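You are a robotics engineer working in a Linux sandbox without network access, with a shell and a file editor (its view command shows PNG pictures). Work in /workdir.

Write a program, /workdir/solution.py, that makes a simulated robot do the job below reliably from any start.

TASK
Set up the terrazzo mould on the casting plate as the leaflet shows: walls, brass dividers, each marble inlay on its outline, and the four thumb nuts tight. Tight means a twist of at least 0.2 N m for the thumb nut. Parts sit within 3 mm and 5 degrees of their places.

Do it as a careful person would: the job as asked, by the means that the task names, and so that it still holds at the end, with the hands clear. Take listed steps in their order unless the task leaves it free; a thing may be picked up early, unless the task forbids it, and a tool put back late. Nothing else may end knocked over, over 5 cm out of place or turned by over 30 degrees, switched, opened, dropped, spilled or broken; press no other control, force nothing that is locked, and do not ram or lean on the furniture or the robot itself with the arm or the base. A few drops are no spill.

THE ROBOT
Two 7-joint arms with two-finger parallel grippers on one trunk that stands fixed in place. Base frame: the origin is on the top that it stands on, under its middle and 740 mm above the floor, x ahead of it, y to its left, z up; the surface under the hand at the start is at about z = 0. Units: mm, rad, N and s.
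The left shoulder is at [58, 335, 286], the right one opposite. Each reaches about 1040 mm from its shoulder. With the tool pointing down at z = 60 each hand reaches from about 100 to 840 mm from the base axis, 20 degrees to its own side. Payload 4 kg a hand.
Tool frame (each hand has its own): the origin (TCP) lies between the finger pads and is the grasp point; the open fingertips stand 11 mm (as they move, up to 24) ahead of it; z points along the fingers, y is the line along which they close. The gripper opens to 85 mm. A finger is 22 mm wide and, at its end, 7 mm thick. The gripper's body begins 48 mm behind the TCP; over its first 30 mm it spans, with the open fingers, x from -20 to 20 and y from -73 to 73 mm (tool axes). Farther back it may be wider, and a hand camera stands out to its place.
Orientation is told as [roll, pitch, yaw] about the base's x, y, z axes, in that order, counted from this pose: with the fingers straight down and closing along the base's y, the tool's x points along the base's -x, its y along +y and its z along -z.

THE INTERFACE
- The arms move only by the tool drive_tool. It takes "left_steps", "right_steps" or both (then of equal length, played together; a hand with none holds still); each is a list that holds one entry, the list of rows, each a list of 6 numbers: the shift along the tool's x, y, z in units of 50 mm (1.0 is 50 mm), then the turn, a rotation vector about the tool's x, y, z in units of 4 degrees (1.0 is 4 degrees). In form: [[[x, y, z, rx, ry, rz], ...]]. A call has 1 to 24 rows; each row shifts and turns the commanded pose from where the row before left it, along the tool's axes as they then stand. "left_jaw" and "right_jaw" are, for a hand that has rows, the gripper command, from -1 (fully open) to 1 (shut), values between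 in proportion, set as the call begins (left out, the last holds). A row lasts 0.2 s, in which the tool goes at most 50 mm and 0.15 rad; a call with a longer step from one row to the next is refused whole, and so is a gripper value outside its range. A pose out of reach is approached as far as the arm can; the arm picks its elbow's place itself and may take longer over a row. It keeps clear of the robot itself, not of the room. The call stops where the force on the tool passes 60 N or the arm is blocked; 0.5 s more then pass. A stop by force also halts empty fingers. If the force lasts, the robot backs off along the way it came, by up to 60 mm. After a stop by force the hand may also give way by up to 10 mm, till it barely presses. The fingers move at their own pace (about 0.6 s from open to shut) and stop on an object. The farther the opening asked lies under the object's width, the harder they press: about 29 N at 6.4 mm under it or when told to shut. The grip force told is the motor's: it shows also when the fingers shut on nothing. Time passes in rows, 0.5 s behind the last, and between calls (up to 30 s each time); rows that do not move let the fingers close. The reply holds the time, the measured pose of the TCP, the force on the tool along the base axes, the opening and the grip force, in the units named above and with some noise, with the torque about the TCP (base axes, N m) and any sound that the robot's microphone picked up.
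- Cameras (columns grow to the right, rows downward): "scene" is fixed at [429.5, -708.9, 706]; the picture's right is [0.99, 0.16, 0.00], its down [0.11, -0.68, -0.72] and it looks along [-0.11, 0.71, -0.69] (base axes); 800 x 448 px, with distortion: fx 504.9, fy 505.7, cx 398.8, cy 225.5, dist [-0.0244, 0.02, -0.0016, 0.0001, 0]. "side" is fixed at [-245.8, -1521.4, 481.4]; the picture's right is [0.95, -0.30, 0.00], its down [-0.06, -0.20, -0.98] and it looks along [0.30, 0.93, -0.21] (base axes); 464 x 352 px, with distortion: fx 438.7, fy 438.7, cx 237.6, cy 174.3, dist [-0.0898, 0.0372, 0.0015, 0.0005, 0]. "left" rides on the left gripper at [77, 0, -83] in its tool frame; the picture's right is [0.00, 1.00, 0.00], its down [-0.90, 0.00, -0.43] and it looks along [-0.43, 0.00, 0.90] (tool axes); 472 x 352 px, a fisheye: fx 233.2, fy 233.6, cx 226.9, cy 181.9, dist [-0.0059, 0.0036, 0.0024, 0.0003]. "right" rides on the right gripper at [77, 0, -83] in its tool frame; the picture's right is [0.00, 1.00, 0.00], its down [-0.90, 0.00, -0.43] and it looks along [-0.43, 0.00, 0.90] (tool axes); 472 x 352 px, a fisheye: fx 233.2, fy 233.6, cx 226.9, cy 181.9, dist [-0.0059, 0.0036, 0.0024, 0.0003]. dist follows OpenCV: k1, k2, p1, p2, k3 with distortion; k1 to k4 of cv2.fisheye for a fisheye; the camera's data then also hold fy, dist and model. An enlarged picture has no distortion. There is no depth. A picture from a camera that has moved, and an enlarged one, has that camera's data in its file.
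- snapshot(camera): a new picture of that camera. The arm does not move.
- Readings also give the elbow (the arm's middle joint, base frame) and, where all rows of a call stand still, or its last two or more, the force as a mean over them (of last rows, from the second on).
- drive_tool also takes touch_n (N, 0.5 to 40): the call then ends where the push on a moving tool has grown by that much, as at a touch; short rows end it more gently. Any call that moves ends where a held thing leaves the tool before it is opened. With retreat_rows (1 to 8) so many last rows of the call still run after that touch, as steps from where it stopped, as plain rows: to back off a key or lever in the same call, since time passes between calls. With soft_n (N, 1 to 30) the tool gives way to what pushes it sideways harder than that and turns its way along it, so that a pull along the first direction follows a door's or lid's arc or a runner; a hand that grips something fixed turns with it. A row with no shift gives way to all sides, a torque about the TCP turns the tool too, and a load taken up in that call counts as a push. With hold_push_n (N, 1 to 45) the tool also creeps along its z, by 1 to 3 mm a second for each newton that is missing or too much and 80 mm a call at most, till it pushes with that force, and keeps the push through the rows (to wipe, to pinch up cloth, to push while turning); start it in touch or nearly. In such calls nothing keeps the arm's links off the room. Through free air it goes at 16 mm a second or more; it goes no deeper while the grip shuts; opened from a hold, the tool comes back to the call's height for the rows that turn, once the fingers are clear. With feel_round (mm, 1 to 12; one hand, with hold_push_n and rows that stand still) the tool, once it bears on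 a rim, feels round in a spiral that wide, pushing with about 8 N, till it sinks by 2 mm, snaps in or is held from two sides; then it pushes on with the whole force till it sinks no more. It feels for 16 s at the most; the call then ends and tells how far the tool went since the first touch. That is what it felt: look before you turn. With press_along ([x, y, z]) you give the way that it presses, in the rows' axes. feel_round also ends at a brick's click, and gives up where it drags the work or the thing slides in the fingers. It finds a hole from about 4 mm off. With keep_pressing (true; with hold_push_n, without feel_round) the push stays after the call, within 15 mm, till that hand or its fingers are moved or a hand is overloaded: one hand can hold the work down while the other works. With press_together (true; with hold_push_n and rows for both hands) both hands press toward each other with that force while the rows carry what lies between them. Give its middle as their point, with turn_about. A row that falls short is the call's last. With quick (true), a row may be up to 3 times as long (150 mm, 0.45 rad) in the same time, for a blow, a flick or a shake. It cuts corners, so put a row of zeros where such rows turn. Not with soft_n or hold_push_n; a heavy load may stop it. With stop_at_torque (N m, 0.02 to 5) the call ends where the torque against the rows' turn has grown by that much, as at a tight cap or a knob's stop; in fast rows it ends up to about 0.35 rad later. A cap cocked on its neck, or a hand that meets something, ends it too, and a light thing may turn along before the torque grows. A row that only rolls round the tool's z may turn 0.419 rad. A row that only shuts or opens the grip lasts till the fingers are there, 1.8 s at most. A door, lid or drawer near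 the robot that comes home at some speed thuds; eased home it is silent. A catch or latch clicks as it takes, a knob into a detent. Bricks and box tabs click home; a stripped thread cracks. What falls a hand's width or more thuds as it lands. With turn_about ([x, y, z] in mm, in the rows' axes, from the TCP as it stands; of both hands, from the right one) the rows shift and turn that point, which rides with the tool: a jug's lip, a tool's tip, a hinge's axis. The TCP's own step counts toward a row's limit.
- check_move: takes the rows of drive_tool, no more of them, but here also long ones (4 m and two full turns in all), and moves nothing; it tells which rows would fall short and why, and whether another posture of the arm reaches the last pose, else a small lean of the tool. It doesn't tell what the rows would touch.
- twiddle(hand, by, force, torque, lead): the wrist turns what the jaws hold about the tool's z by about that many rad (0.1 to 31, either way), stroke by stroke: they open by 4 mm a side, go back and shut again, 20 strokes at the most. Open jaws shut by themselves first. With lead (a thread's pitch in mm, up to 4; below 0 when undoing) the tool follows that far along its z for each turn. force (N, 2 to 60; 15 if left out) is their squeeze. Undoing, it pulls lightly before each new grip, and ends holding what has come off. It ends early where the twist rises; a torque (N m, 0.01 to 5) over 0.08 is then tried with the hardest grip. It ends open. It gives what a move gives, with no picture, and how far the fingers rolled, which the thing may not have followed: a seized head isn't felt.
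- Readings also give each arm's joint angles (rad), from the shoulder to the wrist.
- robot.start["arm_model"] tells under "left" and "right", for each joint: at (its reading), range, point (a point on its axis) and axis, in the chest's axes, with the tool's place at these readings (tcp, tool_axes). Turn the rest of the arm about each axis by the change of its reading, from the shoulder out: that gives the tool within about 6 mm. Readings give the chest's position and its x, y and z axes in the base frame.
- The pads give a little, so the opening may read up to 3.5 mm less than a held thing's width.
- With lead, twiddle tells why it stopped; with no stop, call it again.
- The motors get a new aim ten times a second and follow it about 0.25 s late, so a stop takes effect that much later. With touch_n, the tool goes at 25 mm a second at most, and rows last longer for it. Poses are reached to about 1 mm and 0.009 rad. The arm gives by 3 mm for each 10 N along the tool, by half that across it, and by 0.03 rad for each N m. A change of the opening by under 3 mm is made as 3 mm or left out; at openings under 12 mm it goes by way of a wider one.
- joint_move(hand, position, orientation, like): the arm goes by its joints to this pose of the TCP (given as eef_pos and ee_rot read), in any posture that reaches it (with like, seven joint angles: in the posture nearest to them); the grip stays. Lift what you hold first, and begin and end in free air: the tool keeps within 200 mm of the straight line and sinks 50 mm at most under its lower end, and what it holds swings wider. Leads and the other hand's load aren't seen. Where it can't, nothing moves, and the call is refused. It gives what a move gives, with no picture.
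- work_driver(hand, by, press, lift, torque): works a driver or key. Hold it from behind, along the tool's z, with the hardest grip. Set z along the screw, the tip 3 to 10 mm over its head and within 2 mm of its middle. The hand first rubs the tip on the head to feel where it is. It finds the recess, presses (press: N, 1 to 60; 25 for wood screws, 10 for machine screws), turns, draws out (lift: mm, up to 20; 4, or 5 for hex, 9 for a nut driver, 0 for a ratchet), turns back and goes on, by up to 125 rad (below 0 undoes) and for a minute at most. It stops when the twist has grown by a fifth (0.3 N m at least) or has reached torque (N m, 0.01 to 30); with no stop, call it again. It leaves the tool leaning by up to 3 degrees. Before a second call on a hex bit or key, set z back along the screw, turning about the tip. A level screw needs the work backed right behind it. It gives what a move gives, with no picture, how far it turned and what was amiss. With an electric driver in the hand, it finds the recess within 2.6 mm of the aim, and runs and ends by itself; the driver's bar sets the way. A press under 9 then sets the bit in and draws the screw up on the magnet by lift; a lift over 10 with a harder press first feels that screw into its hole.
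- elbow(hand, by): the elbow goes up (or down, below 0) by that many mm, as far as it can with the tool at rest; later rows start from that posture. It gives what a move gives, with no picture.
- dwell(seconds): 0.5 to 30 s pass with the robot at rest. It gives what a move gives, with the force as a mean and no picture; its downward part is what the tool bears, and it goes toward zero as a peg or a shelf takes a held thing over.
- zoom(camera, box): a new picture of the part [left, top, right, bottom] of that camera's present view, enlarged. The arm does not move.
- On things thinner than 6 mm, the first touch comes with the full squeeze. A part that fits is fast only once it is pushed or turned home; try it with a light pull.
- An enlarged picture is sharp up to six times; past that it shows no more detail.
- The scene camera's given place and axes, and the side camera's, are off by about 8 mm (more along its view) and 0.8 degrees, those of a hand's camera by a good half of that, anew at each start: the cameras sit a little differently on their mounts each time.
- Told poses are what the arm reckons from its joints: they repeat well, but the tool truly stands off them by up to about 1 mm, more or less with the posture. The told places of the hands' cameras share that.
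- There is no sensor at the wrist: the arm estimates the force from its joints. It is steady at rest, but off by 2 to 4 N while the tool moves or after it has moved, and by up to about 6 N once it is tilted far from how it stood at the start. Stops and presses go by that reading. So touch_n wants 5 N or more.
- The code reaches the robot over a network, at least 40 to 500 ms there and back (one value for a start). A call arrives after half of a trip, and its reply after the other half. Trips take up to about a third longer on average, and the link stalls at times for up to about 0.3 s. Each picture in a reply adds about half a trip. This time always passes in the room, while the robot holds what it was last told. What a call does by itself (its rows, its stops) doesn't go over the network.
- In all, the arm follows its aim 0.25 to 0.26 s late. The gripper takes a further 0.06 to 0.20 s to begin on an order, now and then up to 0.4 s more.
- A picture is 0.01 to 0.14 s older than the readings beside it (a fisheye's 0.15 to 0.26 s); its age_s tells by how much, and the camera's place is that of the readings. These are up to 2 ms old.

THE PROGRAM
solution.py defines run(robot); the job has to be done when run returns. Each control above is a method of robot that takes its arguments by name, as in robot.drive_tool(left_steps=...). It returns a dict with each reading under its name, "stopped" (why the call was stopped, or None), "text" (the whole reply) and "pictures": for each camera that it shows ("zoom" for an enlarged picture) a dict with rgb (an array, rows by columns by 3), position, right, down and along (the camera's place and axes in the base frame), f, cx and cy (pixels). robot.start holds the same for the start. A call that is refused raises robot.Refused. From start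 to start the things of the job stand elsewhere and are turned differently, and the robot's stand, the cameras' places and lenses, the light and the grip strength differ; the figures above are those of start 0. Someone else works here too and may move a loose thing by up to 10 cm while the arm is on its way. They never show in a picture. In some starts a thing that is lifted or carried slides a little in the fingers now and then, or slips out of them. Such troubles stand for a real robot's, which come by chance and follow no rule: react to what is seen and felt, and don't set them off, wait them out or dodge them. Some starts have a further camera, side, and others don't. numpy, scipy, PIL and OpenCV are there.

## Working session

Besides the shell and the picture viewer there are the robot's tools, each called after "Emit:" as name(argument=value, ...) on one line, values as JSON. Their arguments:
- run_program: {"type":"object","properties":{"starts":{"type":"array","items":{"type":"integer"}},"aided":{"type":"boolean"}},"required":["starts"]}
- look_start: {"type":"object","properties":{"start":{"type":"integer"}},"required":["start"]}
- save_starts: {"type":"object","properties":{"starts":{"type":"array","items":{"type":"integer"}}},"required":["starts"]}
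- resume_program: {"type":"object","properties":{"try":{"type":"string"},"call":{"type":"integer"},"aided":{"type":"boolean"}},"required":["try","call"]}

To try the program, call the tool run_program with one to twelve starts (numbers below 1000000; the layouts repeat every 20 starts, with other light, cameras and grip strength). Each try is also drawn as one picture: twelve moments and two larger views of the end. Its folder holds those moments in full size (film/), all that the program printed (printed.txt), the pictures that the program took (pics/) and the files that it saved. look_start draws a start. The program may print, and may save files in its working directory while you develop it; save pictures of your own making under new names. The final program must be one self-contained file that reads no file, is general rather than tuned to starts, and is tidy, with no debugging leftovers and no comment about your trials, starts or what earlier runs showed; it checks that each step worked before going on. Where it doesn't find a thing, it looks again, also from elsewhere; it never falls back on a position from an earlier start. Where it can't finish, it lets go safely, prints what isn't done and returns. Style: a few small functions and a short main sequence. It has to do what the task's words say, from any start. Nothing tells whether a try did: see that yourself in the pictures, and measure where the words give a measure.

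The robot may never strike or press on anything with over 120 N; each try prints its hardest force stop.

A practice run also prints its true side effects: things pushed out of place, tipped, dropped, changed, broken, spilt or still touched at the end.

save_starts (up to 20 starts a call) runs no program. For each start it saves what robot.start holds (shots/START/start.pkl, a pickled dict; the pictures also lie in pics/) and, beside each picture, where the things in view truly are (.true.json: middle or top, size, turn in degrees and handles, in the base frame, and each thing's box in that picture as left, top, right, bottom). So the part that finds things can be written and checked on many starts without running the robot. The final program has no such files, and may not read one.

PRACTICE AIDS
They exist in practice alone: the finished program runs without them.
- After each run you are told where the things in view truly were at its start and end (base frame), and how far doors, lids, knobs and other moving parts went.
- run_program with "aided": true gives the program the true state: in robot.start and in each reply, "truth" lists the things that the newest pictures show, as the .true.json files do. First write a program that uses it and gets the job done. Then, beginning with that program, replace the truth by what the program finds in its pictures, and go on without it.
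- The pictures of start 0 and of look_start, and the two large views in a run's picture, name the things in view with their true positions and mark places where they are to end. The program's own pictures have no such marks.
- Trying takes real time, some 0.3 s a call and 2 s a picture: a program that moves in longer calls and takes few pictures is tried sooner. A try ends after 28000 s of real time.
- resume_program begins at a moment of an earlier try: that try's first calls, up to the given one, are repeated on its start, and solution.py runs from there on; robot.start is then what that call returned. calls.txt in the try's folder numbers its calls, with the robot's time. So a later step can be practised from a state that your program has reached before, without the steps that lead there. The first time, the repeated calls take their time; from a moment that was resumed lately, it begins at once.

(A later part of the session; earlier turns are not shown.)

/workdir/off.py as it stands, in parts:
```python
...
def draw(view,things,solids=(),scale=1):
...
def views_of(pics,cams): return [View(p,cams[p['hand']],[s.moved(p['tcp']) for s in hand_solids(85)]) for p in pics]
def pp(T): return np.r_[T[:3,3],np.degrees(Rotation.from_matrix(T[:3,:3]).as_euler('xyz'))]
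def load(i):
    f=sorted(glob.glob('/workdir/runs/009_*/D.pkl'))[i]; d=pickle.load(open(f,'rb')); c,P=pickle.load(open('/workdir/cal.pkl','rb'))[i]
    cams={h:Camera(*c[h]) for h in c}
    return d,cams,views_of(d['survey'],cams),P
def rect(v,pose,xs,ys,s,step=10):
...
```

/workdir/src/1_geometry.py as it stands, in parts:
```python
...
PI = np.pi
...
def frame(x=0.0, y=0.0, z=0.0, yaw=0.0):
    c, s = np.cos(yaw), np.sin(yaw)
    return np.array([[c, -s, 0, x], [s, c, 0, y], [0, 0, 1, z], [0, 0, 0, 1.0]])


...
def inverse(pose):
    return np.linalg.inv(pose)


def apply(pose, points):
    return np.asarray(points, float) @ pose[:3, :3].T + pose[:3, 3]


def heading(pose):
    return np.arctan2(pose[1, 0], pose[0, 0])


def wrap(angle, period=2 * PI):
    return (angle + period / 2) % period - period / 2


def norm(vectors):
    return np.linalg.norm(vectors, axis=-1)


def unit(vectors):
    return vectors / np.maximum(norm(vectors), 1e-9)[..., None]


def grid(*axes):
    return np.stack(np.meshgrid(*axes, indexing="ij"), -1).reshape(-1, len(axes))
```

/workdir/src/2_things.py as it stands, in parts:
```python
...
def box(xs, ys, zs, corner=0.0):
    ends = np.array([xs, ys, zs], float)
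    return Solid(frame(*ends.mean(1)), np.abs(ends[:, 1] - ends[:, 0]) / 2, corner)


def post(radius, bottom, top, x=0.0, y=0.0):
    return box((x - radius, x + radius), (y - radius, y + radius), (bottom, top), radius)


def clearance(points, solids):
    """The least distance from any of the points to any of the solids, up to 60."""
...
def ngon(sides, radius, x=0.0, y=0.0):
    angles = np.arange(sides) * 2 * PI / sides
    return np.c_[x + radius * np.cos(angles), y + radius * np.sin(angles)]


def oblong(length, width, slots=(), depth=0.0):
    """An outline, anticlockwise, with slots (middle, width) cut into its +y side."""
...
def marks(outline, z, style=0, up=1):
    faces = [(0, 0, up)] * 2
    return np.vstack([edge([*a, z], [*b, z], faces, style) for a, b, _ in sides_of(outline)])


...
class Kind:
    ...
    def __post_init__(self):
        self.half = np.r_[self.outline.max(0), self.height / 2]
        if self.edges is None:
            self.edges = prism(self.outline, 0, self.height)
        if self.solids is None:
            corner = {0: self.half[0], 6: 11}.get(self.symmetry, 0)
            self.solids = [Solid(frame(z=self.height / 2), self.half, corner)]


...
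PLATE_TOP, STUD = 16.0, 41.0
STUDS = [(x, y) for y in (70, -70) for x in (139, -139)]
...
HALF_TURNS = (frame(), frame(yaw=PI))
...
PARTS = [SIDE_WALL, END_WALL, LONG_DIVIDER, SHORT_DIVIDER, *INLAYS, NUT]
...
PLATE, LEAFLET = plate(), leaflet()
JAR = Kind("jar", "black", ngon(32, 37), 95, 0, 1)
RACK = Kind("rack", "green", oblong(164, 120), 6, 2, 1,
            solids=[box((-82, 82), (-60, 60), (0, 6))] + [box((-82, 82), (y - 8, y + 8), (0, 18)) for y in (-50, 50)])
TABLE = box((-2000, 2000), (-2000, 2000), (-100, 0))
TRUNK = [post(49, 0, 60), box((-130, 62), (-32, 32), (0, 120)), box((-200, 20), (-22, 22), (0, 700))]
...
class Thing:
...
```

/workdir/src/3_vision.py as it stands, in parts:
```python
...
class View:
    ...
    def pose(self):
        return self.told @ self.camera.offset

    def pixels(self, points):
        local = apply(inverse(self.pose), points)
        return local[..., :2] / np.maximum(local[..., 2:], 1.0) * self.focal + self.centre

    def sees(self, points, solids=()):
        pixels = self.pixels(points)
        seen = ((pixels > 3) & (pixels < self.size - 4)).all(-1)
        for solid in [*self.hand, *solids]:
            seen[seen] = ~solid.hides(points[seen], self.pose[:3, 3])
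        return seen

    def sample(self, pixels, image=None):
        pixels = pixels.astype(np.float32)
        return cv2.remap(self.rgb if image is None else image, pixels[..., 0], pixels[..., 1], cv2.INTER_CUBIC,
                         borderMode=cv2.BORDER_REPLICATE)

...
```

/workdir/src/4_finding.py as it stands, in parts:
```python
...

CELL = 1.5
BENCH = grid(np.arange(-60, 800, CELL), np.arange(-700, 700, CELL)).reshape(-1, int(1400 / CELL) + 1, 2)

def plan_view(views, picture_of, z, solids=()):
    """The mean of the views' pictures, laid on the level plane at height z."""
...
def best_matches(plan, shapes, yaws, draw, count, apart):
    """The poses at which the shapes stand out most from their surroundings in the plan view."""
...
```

View /workdir/v/a.png

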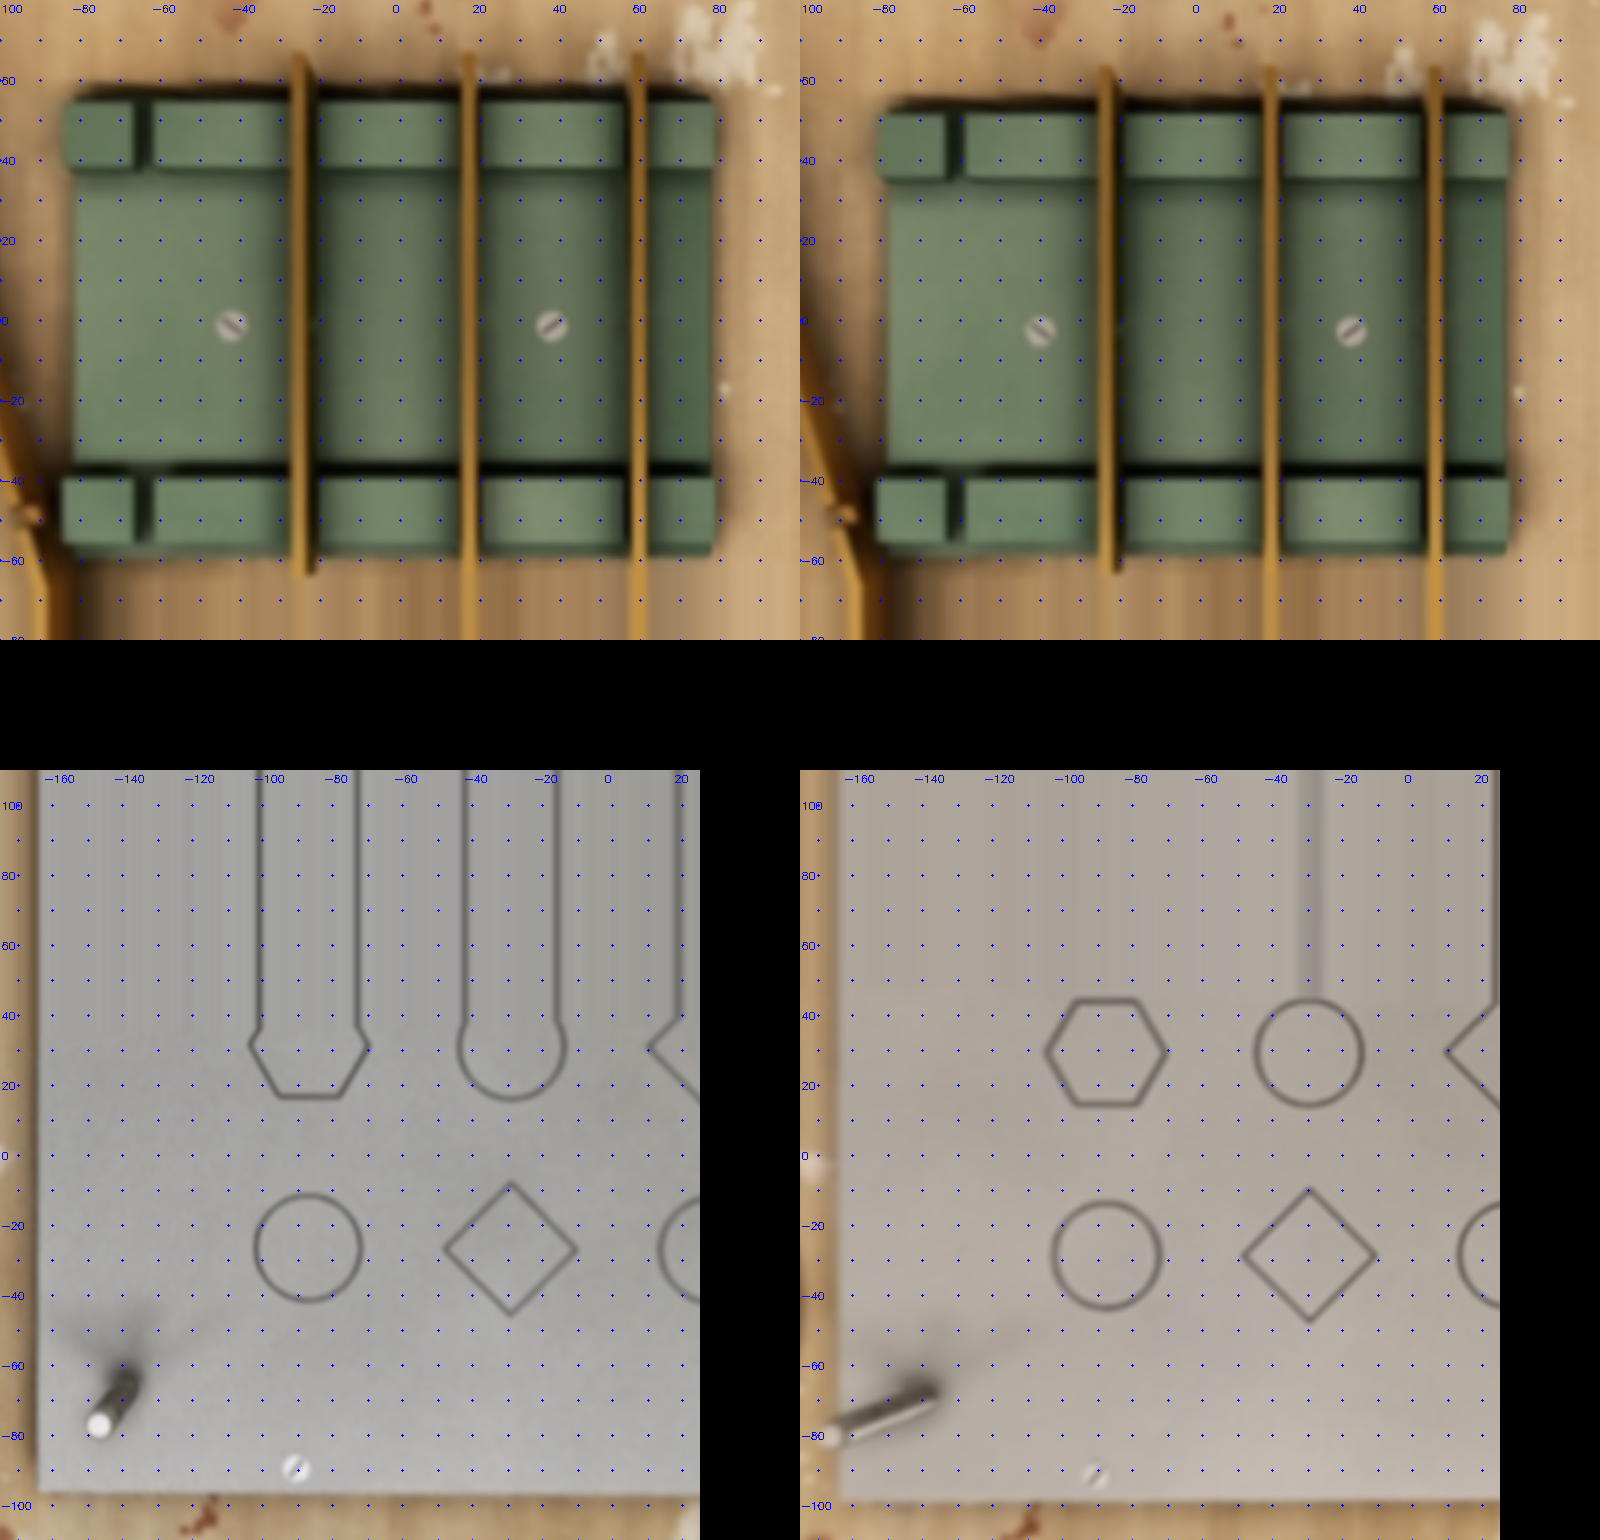

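```bash
cd /workdir && cat > t3.py <<'E'
from off import *
rows=[]
for i in range(6):
    d,cams,V,P=load(i); W=views_of(d['cal'],cams)
    k=Kind('t','w',ngon(16,3.1),1,0,1,edges=marks(ngon(16,3.1),0))
    for v in V+W:
        p=fit([v],PLATE,P,[4,4,4,.01,.01,.01])
        if p.score>.7:
            for x,y in STUDS:
                t=fit([v],k,p.pose@frame(x,y,40),[3,3,0,0,0,0])
                if t.score>.6:
                    q=(inverse(p.pose)@t.pose)[:3,3]; e=(inverse(p.pose)@v.pose)[:3,3]; s=np.sign([x,y,1]); rows.append((q*s,unit(q-e)*s))
r=optimize.least_squares(lambda c:np.concatenate([np.cross(c-q,u) for q,u in rows]),[139,70,40],loss='soft_l1',f_scale=.3); print(len(rows),r.x,np.std(r.fun))
E
python t3.py
python - <<'E'
s=open('/workdir/src/2_things.py').read()
s=s.replace('''RACK = Kind("rack", "green", oblong(164, 120), 6, 2, 1,
            solids=[box((-82, 82), (-60, 60), (0, 6))] + [box((-82, 82), (y - 8, y + 8), (0, 18)) for y in (-50, 50)])''',
'''RACK = Kind("rack", "green", oblong(160, 109), 6, 2, 1,
            np.vstack([marks(oblong(160, 109), 6)] + [marks(oblong(160, 18) + (0, y), 18) for y in (-45, 45)]),
            [box((-80, 80), (-55, 55), (0, 6))] + [box((-80, 80), (y - 9, y + 9), (0, 18)) for y in (-45, 45)])''')
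open('/workdir/src/2_things.py','w').write(s)
E
cat >> src/4_finding.py <<'E'


def likeness(rgb, colour):
    """How much white-balanced pixels look like the colour, from 0 to 1."""
    logs = np.log(np.maximum(rgb, 0) + 8)
    u, v, light = logs[..., 0] - logs[..., 1], logs[..., 1] - logs[..., 2], logs.mean(-1)
    strength = np.hypot(u, v)
    if colour in ("white", "black"):
        return ramp(strength, 0.19, 0.1) * (ramp(light, 5.05, 5.3) if colour == "white" else ramp(light, 5.35, 5.15))
    hue, spread, faint = HUES[colour]
    return ramp(np.abs(wrap(np.degrees(np.arctan2(v, u)) - hue, 360)), spread + 8, spread) * ramp(strength, faint, 1.4 * faint + 0.03)


def ramp(values, zero, one):
    return np.clip((values - zero) / (one - zero), 0, 1).astype(np.float32)


def colour_share(views, thing, solids):
    """The share of the thing's top that shows its colour."""
    kind, shares = thing.kind, [0.0] * 3
    points = apply(thing.pose, kind.top)
    for view in views:
        seen = points[view.sees(points, solids)]
        if len(seen):
            shares += list(likeness(view.sample(view.pixels(seen)[None])[0] * view.camera.balance, kind.colour))
    return np.mean(shares)


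def examine(views, kind, guess, slack, solids):
    """Fits the thing near the guess, either way round; its score also counts its colour."""
    ways = HALF_TURNS if kind.symmetry == 1 else HALF_TURNS[:1]
    thing = max((fit(views, kind, guess @ way, slack, solids) for way in ways), key=lambda thing: thing.score)
    thing.colour = colour_share(views, thing, solids); thing.edge = thing.score
    thing.score *= min(1.0, colour_share(views, thing, solids) / 0.5)
    return thing


def find_all(views, kind, solids, floors=(0,)):
    """Things of the kind that stand clear of the solids, the surest first."""
    span = PI / max(1, kind.symmetry // 2)
    yaws = np.arange(0, span, min(3 / kind.half[0], 0.2)) if kind.symmetry else [0]
    shown = lambda view: likeness(view.rgb * view.camera.balance, kind.colour)
    found = []
    for z in floors:
        plan = plan_view(views, shown, z + kind.height - 2, solids)
        for guess in best_matches(plan, [kind.outline], yaws, filled, kind.count + 4, 36):
            guess = guess @ frame(z=z)
            if clearance(apply(guess, kind.top), solids) > 0:
                found.append(examine(views, kind, guess, [4 + kind.half[0] / 12, 4, 0, 0, 0, 5 / kind.half[0]], solids))
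    return sorted(found, key=lambda thing: -thing.score)


def find_leaflet(views, plate):
    guesses = [plate @ frame(x, y, -PLATE_TOP) for x in (-50, 50, 150) for y in (140, 170, 200)]
    fits = [fit(views, LEAFLET, guess, [55, 17, 0, 0, 0, 0.1]) for guess in guesses]
    print([round(f.score,2) for f in fits])
    return max(fits, key=lambda thing: thing.score)
E
python - <<'E'
s=open('/workdir/src/4_finding.py').read()
s=s.replace('''CELL = 1.5
''','''HUES = {"green": (138, 25, 0.05), "blue": (-117, 25, 0.04), "red": (16, 13, 0.13), "orange": (46, 9, 0.42), "brass": (75, 12, 0.38)}
CELL = 1.5
''')
open('/workdir/src/4_finding.py','w').write(s)
s=open('/workdir/src/2_things.py').read()
s=s.replace('''        if self.edges is None:''','''        self.top = np.c_[grid(np.linspace(-0.8, 0.8, 9), [-0.4, 0, 0.4]) * self.half[:2], np.full(27, self.height)]
        if self.edges is None:''')
open('/workdir/src/2_things.py','w').write(s)
E
cat > t4.py <<'E'
from off import *
FEET=[post(50,0,330,60,y) for y in (330,-330)]
for i in map(int,sys.argv[1:]):
    d,cams,V,P=load(i); t0=time.time()
    L=find_leaflet(V,P); print('leaf',pp(inverse(P)@L.pose),L.score,time.time()-t0)
    solids=TRUNK+FEET+L.solids+Thing(PLATE,P).solids; allt=[L]
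    for k in [RACK,JAR]+PARTS:
        t0=time.time(); F=find_all(V,k,solids,(0,6) if k.colour=='brass' and k.symmetry else (0,))
        print(k.name,'%.1fs'%(time.time()-t0))
        for t in F[:k.count+2]:
            tr=[x for x in d['truth'] if x['name'] in k.name]; e=''
            if tr:
                x=min(tr,key=lambda x:norm(x['centre'][:2]-t.pose[:2,3])); e=np.r_[t.pose[:2,3]-x['centre'][:2],t.pose[2,3]-x['foot_top_z'][0],wrap(np.degrees(heading(t.pose))-x['yaw'],360/max(1,k.symmetry))*(k.symmetry>0)].round(1)
            print('    ',t.pose[:3,3].round(),'%.2f e%.2f c%.2f'%(t.score,t.edge,t.colour),e)
        allt+=F[:k.count]
        if k is RACK: solids+=F[0].solids
    cv2.imwrite('v/a.png',mosaic([draw(v,allt,solids) for v in V],4,1800))
E
python t4.py 0
```

```text
66 [138.095  69.45   41.005] 0.49301536384861705
[np.float32(0.49), np.float32(0.62), np.float32(0.33), np.float32(0.26), np.float32(0.69), np.float32(0.32), np.float32(0.27), np.float32(0.65), np.float32(0.35)]
leaf [101.422 166.402 -16.     -0.      0.      3.273] 0.69113886 1.1467247009277344
rack 3.0s
     [ 384. -288.   -0.] 0.63 e0.63 c0.67 
jar 1.1s
     [661. 524.   0.] 0.39 e0.39 c0.88 
     [ 542. -227.   -0.] 0.25 e0.30 c0.42 
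     [435.  83.   0.] 0.24 e0.24 c0.78 
side wall 4.6s
     [384. 301.  -0.] 0.82 e0.82 c0.95 [ 0.7  1.6 -0.  -0.1]
     [372. 236.  -0.] 0.75 e0.75 c0.96 [-0.1  1.7 -0.  -0. ]
     [ 552. -157.   -0.] 0.42 e0.44 c0.47 [ 179.7 -391.    -0.    94.6]
     [549. -42.  -0.] 0.39 e0.39 c0.63 [ 177.2 -276.5   -0.    95.5]
end wall 2.3s
     [499. 128.  -0.] 0.69 e0.69 c0.96 [ 0.4  1.2 -0.  -0.4]
     [524. 448.  -0.] 0.51 e0.51 c0.92 [  -3.6    0.1   -0.  -174.2]
long divider 9.2s
     [ 336. -200.   -0.] 0.80 e0.80 c0.73 [-0.7  1.8 -0.   0.1]
     [ 441. -269.    6.] 0.54 e0.54 c0.59 [104.4 -66.9   6.  -17.7]
     [ 326. -268.    6.] 0.54 e0.54 c0.60 [-10.6 -65.9   6.  -16.9]
short divider 6.0s
     [ 384. -308.    6.] 0.93 e0.93 c0.89 [-1.2  2.2  0.   0.1]
     [ 384. -348.    6.] 0.92 e0.92 c0.94 [-1.1  2.2  0.   0.1]
     [ 384. -268.    6.] 0.87 e0.87 c0.94 [-1.1  2.1  0.   0. ]
     [ 383. -348.   -0.] 0.76 e0.76 c0.96 [-1.6  1.7 -6.   0.1]
     [ 386. -264.   -0.] 0.72 e0.73 c0.50 [ 0.9  6.5 -6.  -0.4]
black hexagon inlay 1.5s
     [206. 363.  -0.] 0.85 e0.85 c0.88 [ 1.3  2.2 -0.  -0.1]
     [167.  99.  -0.] 0.75 e0.75 c0.84 [-0.1  2.1 -0.   1.7]
     [471. 150.  -0.] 0.38 e0.38 c0.85 [304.5  52.6  -0.  -19.6]
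     [ 468. -152.    0.] 0.34 e0.34 c0.90 [ 301.1 -248.7    0.    16.9]
blue round inlay 1.0s
     [108.  16.  -0.] 0.79 e0.79 c0.91 [ 0.7  2.5 -0.   0. ]
     [179. -28.  -0.] 0.70 e0.70 c0.91 [-0.6  2.3 -0.   0. ]
red square inlay 1.4s
     [ 261. -288.    0.] 0.88 e0.88 c0.86 [-1.4  2.1  0.   2.6]
     [ 381. -471.    0.] 0.71 e0.71 c0.95 [-0.9  2.4  0.  -1.2]
     [662. 516.  -0.] 0.39 e0.39 c0.80 [400.2 805.7  -0.   29.9]
     [630. 525.   0.] 0.08 e0.43 c0.09 [367.7 815.    0.   34. ]
green round inlay 1.3s
     [ 199. -313.   -0.] 0.82 e0.82 c0.88 [-1.6  1.4 -0.   0. ]
     [ 145. -140.   -0.] 0.75 e0.75 c0.91 [-0.9  1.8 -0.  -0. ]
     [ 338. -329.    0.] 0.51 e0.51 c0.88 [136.6 -14.9   0.    0. ]
     [ 338. -289.    0.] 0.50 e0.50 c0.92 [137.   24.8   0.    0. ]
thumb nut 1.6s
     [403. 368.  -0.] 0.70 e0.70 c0.87 
     [727. 282.  -0.] 0.68 e0.68 c0.84 
     [592. 241.   0.] 0.67 e0.67 c0.73 
     [594. 189.   0.] 0.67 e0.67 c0.87 
     [ 316. -211.   -0.] 0.38 e0.38 c0.66 
     [ 376. -184.   -0.] 0.31 e0.31 c0.66 
```

View /workdir/v/a.png

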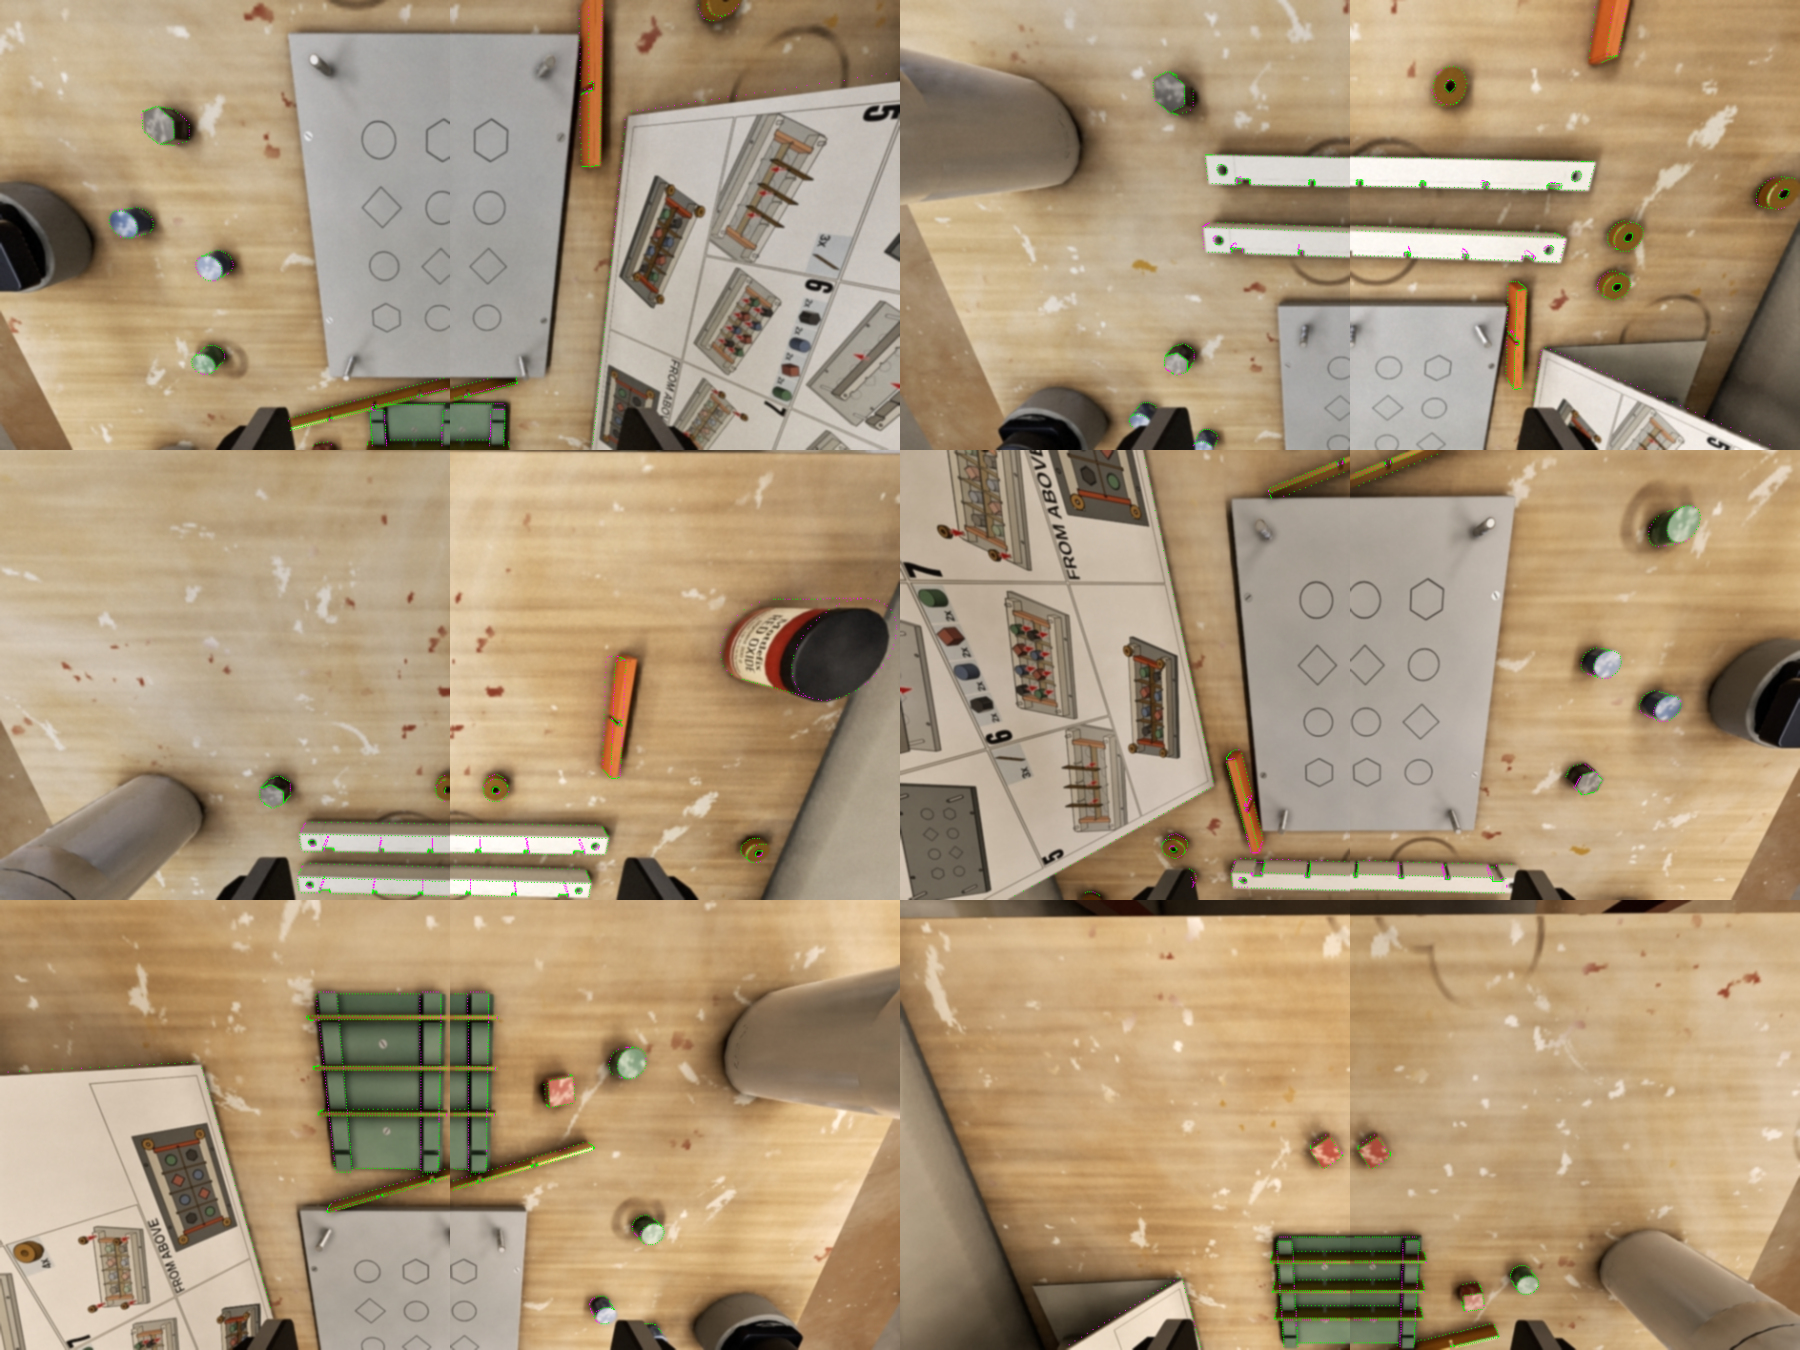

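```bash
cd /workdir && cat > t3.py <<'E'
from off import *
ims=[]
for i in (0,1,4):
    d,cams,V,P=load(i)
    ims+=[rect(V[k],frame(*P[:2,3],0,-PI/2),xs,(250,480),1.2,20) for k,xs in ((3,(-600,-100)),(5,(-750,-250)),(11,(200,700)))]
cv2.imwrite('v/b.png',mosaic(ims,3))
E
python t3.py
```

```text
(no output)
```

View /workdir/v/b.png

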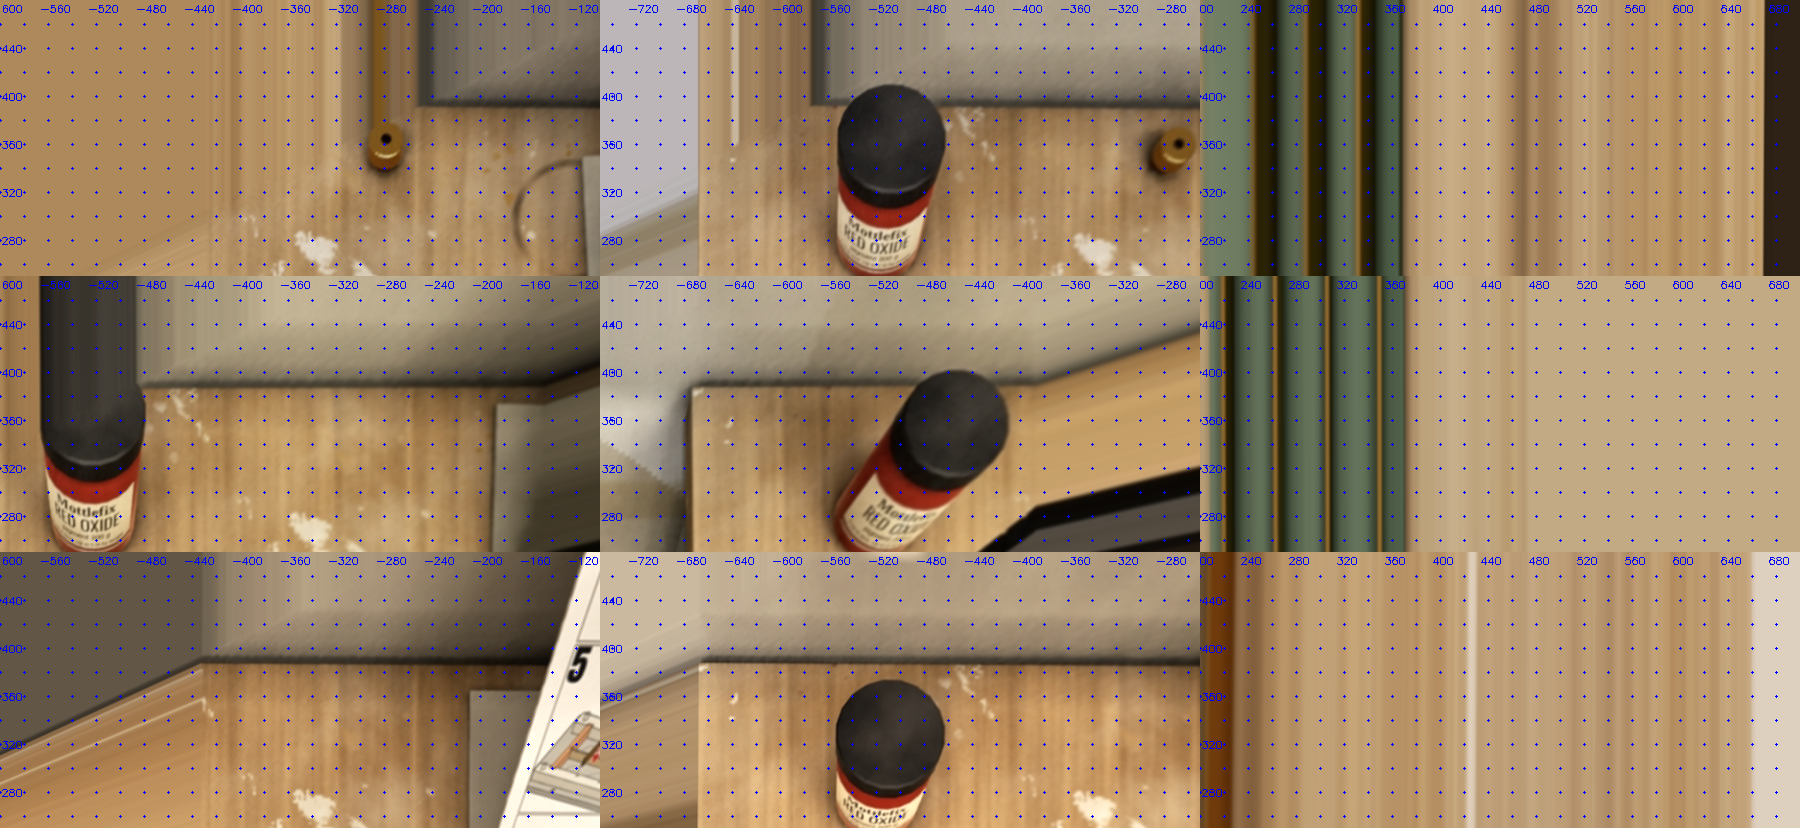

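```bash
cd /workdir && python - <<'E'
import pickle,numpy as np
s=pickle.load(open('shots/3/start.pkl','rb'))
print(s.keys()); print(s['arm_model']['left']); print({k:v for k,v in s['pictures']['left'].items() if k!='rgb'})
for i in range(20):
    s=pickle.load(open(f'shots/{i}/start.pkl','rb')); print(i,s['left_eef_pos'],s['left_ee_rot'],s['right_eef_pos'],s['right_ee_rot'],s['chest position'])
E
grep -n "check_move" -r runs/00[5-8]*/calls.txt | head -3; grep -h -m3 -A3 "fall short" runs/00*/printed.txt runs/00*/log.txt 2>/dev/null | cut -c1-600 | head -12
```

```text
dict_keys(['stopped', 'text', 'time', 'left_eef_pos', 'left_ee_rot', 'left_contact_force', 'left_torque', 'left_finger_gap', 'left_gripper_force', 'left_joint angles', 'left_elbow', 'right_eef_pos', 'right_ee_rot', 'right_contact_force', 'right_torque', 'right_finger_gap', 'right_gripper_force', 'right_joint angles', 'right_elbow', 'chest position', 'chest axes', 'pictures', 'arm_model'])
{'at': [0.23736, 0.38048, -0.41556, 1.46538, 0.15481, 1.32837, 2.47854], 'range': [[-3.05433, 3.05433], [-2.19911, 2.19911], [-3.05433, 3.05433], [0.03491, 2.53073], [-3.05433, 3.05433], [-2.04204, 2.04204], [-3.05433, 3.05433]], 'point': [[60.0, 330.0, -128.3], [61.3, 335.2, 0.0], [138.7, 323.1, 195.4], [211.0, 299.6, 391.7], [366.6, 169.8, 342.5], [447.5, 106.4, 317.1], [447.4, 106.2, 149.6]], 'axis': [[0.0, 0.0, -1.0], [0.2351, 0.972, 0.0], [0.361, -0.0873, 0.9285], [0.5794, 0.8012, -0.1499], [0.7647, -0.5979, -0.2403], [0.6159, 0.7878, -0.0003], [-0.0004, -0.0001, -1.0]], 'slides': [False, False, False, False, False, False, False], 'tcp': [447.3, 106.2, 7.6], 'tool_axes': [[-1.0, 0.0005, 0.0004], [0.0005, 1.0, -0.0001], [-0.0004, -0.0001, -1.0]]}
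{'position': array([370.7, 106.9, 377.1]), 'right': array([ 7.e-04,  1.e+00, -9.e-04]), 'down': array([ 9.031e-01, -3.000e-04,  4.295e-01]), 'along': array([ 0.4295, -0.0011, -0.9031]), 'f': 233.2, 'cx': 226.9, 'cy': 181.9, 'fy': 233.6, 'dist': array([-0.0059,  0.0036,  0.0024,  0.0003]), 'model': 'fisheye', 'age_s': 0.196}
0 [476.8, 260.2, 278.4] [0.0, 0.0, 0.0] [357.2, -117.1, 366.7] [0.001, 0.0, 0.0] [0.0, 0.1, 285.9]
1 [426.7, 171.0, 327.1] [0.0, 0.0, 0.0] [486.8, -240.8, 313.2] [0.0, 0.0, 0.0] [-0.1, 0.0, 285.8]
2 [459.3, 20.3, 368.3] [0.0, 0.0, 0.0] [444.7, -460.1, 263.3] [0.0, 0.0, 0.0] [-0.1, 0.2, 285.6]
3 [447.3, 106.0, 293.4] [0.0, 0.0, -0.002] [496.9, -220.6, 278.1] [0.0, -0.002, -0.002] [0.1, -0.1, 285.7]
4 [367.1, 83.2, 334.1] [0.0, 0.0, 0.0] [443.6, -314.2, 300.1] [0.0, -0.002, -0.002] [0.0, 0.1, 285.9]
5 [469.3, 274.3, 338.2] [0.0, -0.002, 0.0] [447.5, -105.7, 284.5] [0.0, 0.0, 0.0] [-0.0, 0.1, 285.7]
6 [499.6, 213.1, 302.0] [-0.002, 0.0, -0.002] [498.1, -216.8, 269.0] [0.0, 0.0, -0.002] [-0.0, -0.1, 285.9]
7 [459.3, -23.0, 368.5] [0.0, 0.0, -0.002] [437.9, -612.0, 294.1] [0.0, 0.0, -0.002] [0.1, 0.1, 285.9]
8 [418.2, 189.6, 336.8] [0.0, -0.002, -0.002] [431.0, -158.9, 265.5] [0.0, 0.0, -0.002] [-0.3, 0.0, 285.7]
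9 [458.8, 25.9, 368.2] [0.0, 0.0, 0.0] [416.7, -467.3, 304.1] [0.002, 0.0, 0.0] [-0.0, 0.1, 285.8]
10 [538.1, 75.2, 306.5] [0.0, 0.0, 0.0] [544.6, -429.6, 280.3] [0.0, 0.0, 0.0] [0.0, -0.1, 285.8]
11 [459.4, 6.5, 368.6] [0.0, 0.0, -0.002] [488.1, -572.4, 260.7] [0.0, -0.002, 0.0] [0.0, -0.0, 285.6]
12 [363.4, 98.9, 351.8] [0.0, 0.0, 0.0] [457.4, -293.6, 290.8] [0.0, -0.002, -0.002] [0.1, 0.0, 285.9]
13 [459.5, -21.2, 369.1] [0.0, -0.002, 0.002] [349.6, -298.8, 351.1] [0.0, 0.0, 0.0] [-0.0, 0.0, 285.8]
14 [459.6, -4.4, 368.5] [0.0, 0.0, 0.0] [493.4, -565.5, 258.9] [0.0, 0.0, 0.0] [-0.0, 0.1, 285.9]
15 [452.1, 86.6, 275.2] [0.0, 0.0, 0.0] [410.6, -206.5, 349.7] [0.0, 0.0, -0.002] [-0.1, -0.1, 285.8]
16 [426.9, 336.8, 328.9] [0.0, -0.003, 0.0] [367.7, -82.2, 356.8] [-0.002, -0.002, -0.004] [-0.0, -0.0, 285.9]
17 [445.8, 111.2, 296.5] [-0.002, 0.0, -0.002] [441.2, -316.7, 282.2] [0.0, 0.0, 0.0] [0.2, 0.1, 285.6]
18 [541.7, 39.5, 282.9] [0.0, 0.002, -0.004] [481.5, -447.4, 315.3] [0.0, -0.002, 0.0] [0.0, 0.1, 285.8]
19 [362.9, 100.0, 367.3] [0.0, 0.0, 0.002] [493.5, -304.2, 290.8] [0.0, 0.0, -0.002] [-0.3, -0.0, 285.7]
right hand would fall short: row 8, 9, 10, 11, 12, 13, 14 (row 8: joint 4 at its end (1 is at the shoulder); short by 37.0 mm and 0.0 rad; no clear posture reaches the last pose from here; it does with the tool turned by [0.524, 0.0, 0.0] rad about the base axes) dict_keys(['stopped', 'text', 'right hand would fall short', 'pictures'])
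every row is in reach dict_keys(['stopped', 'text', 'every row is in reach', 'pictures'])
right err [ 1.4  0.4 -0.1] [-0.002 -0.003  0.004] q [-0.257, 0.068, -0.042, 1.813, 0.003, 1.255, 1.789] F [-0.4, -1.5, 0.2] None 34.3
left err [1.9 1.  0.9] [-0.0019  0.002   0.0055] q [0.251, 0.794, -0.81, 1.134, 0.332, 1.566, 2.176] F [-0.1, -1.6, 0.1] None 37.7
```

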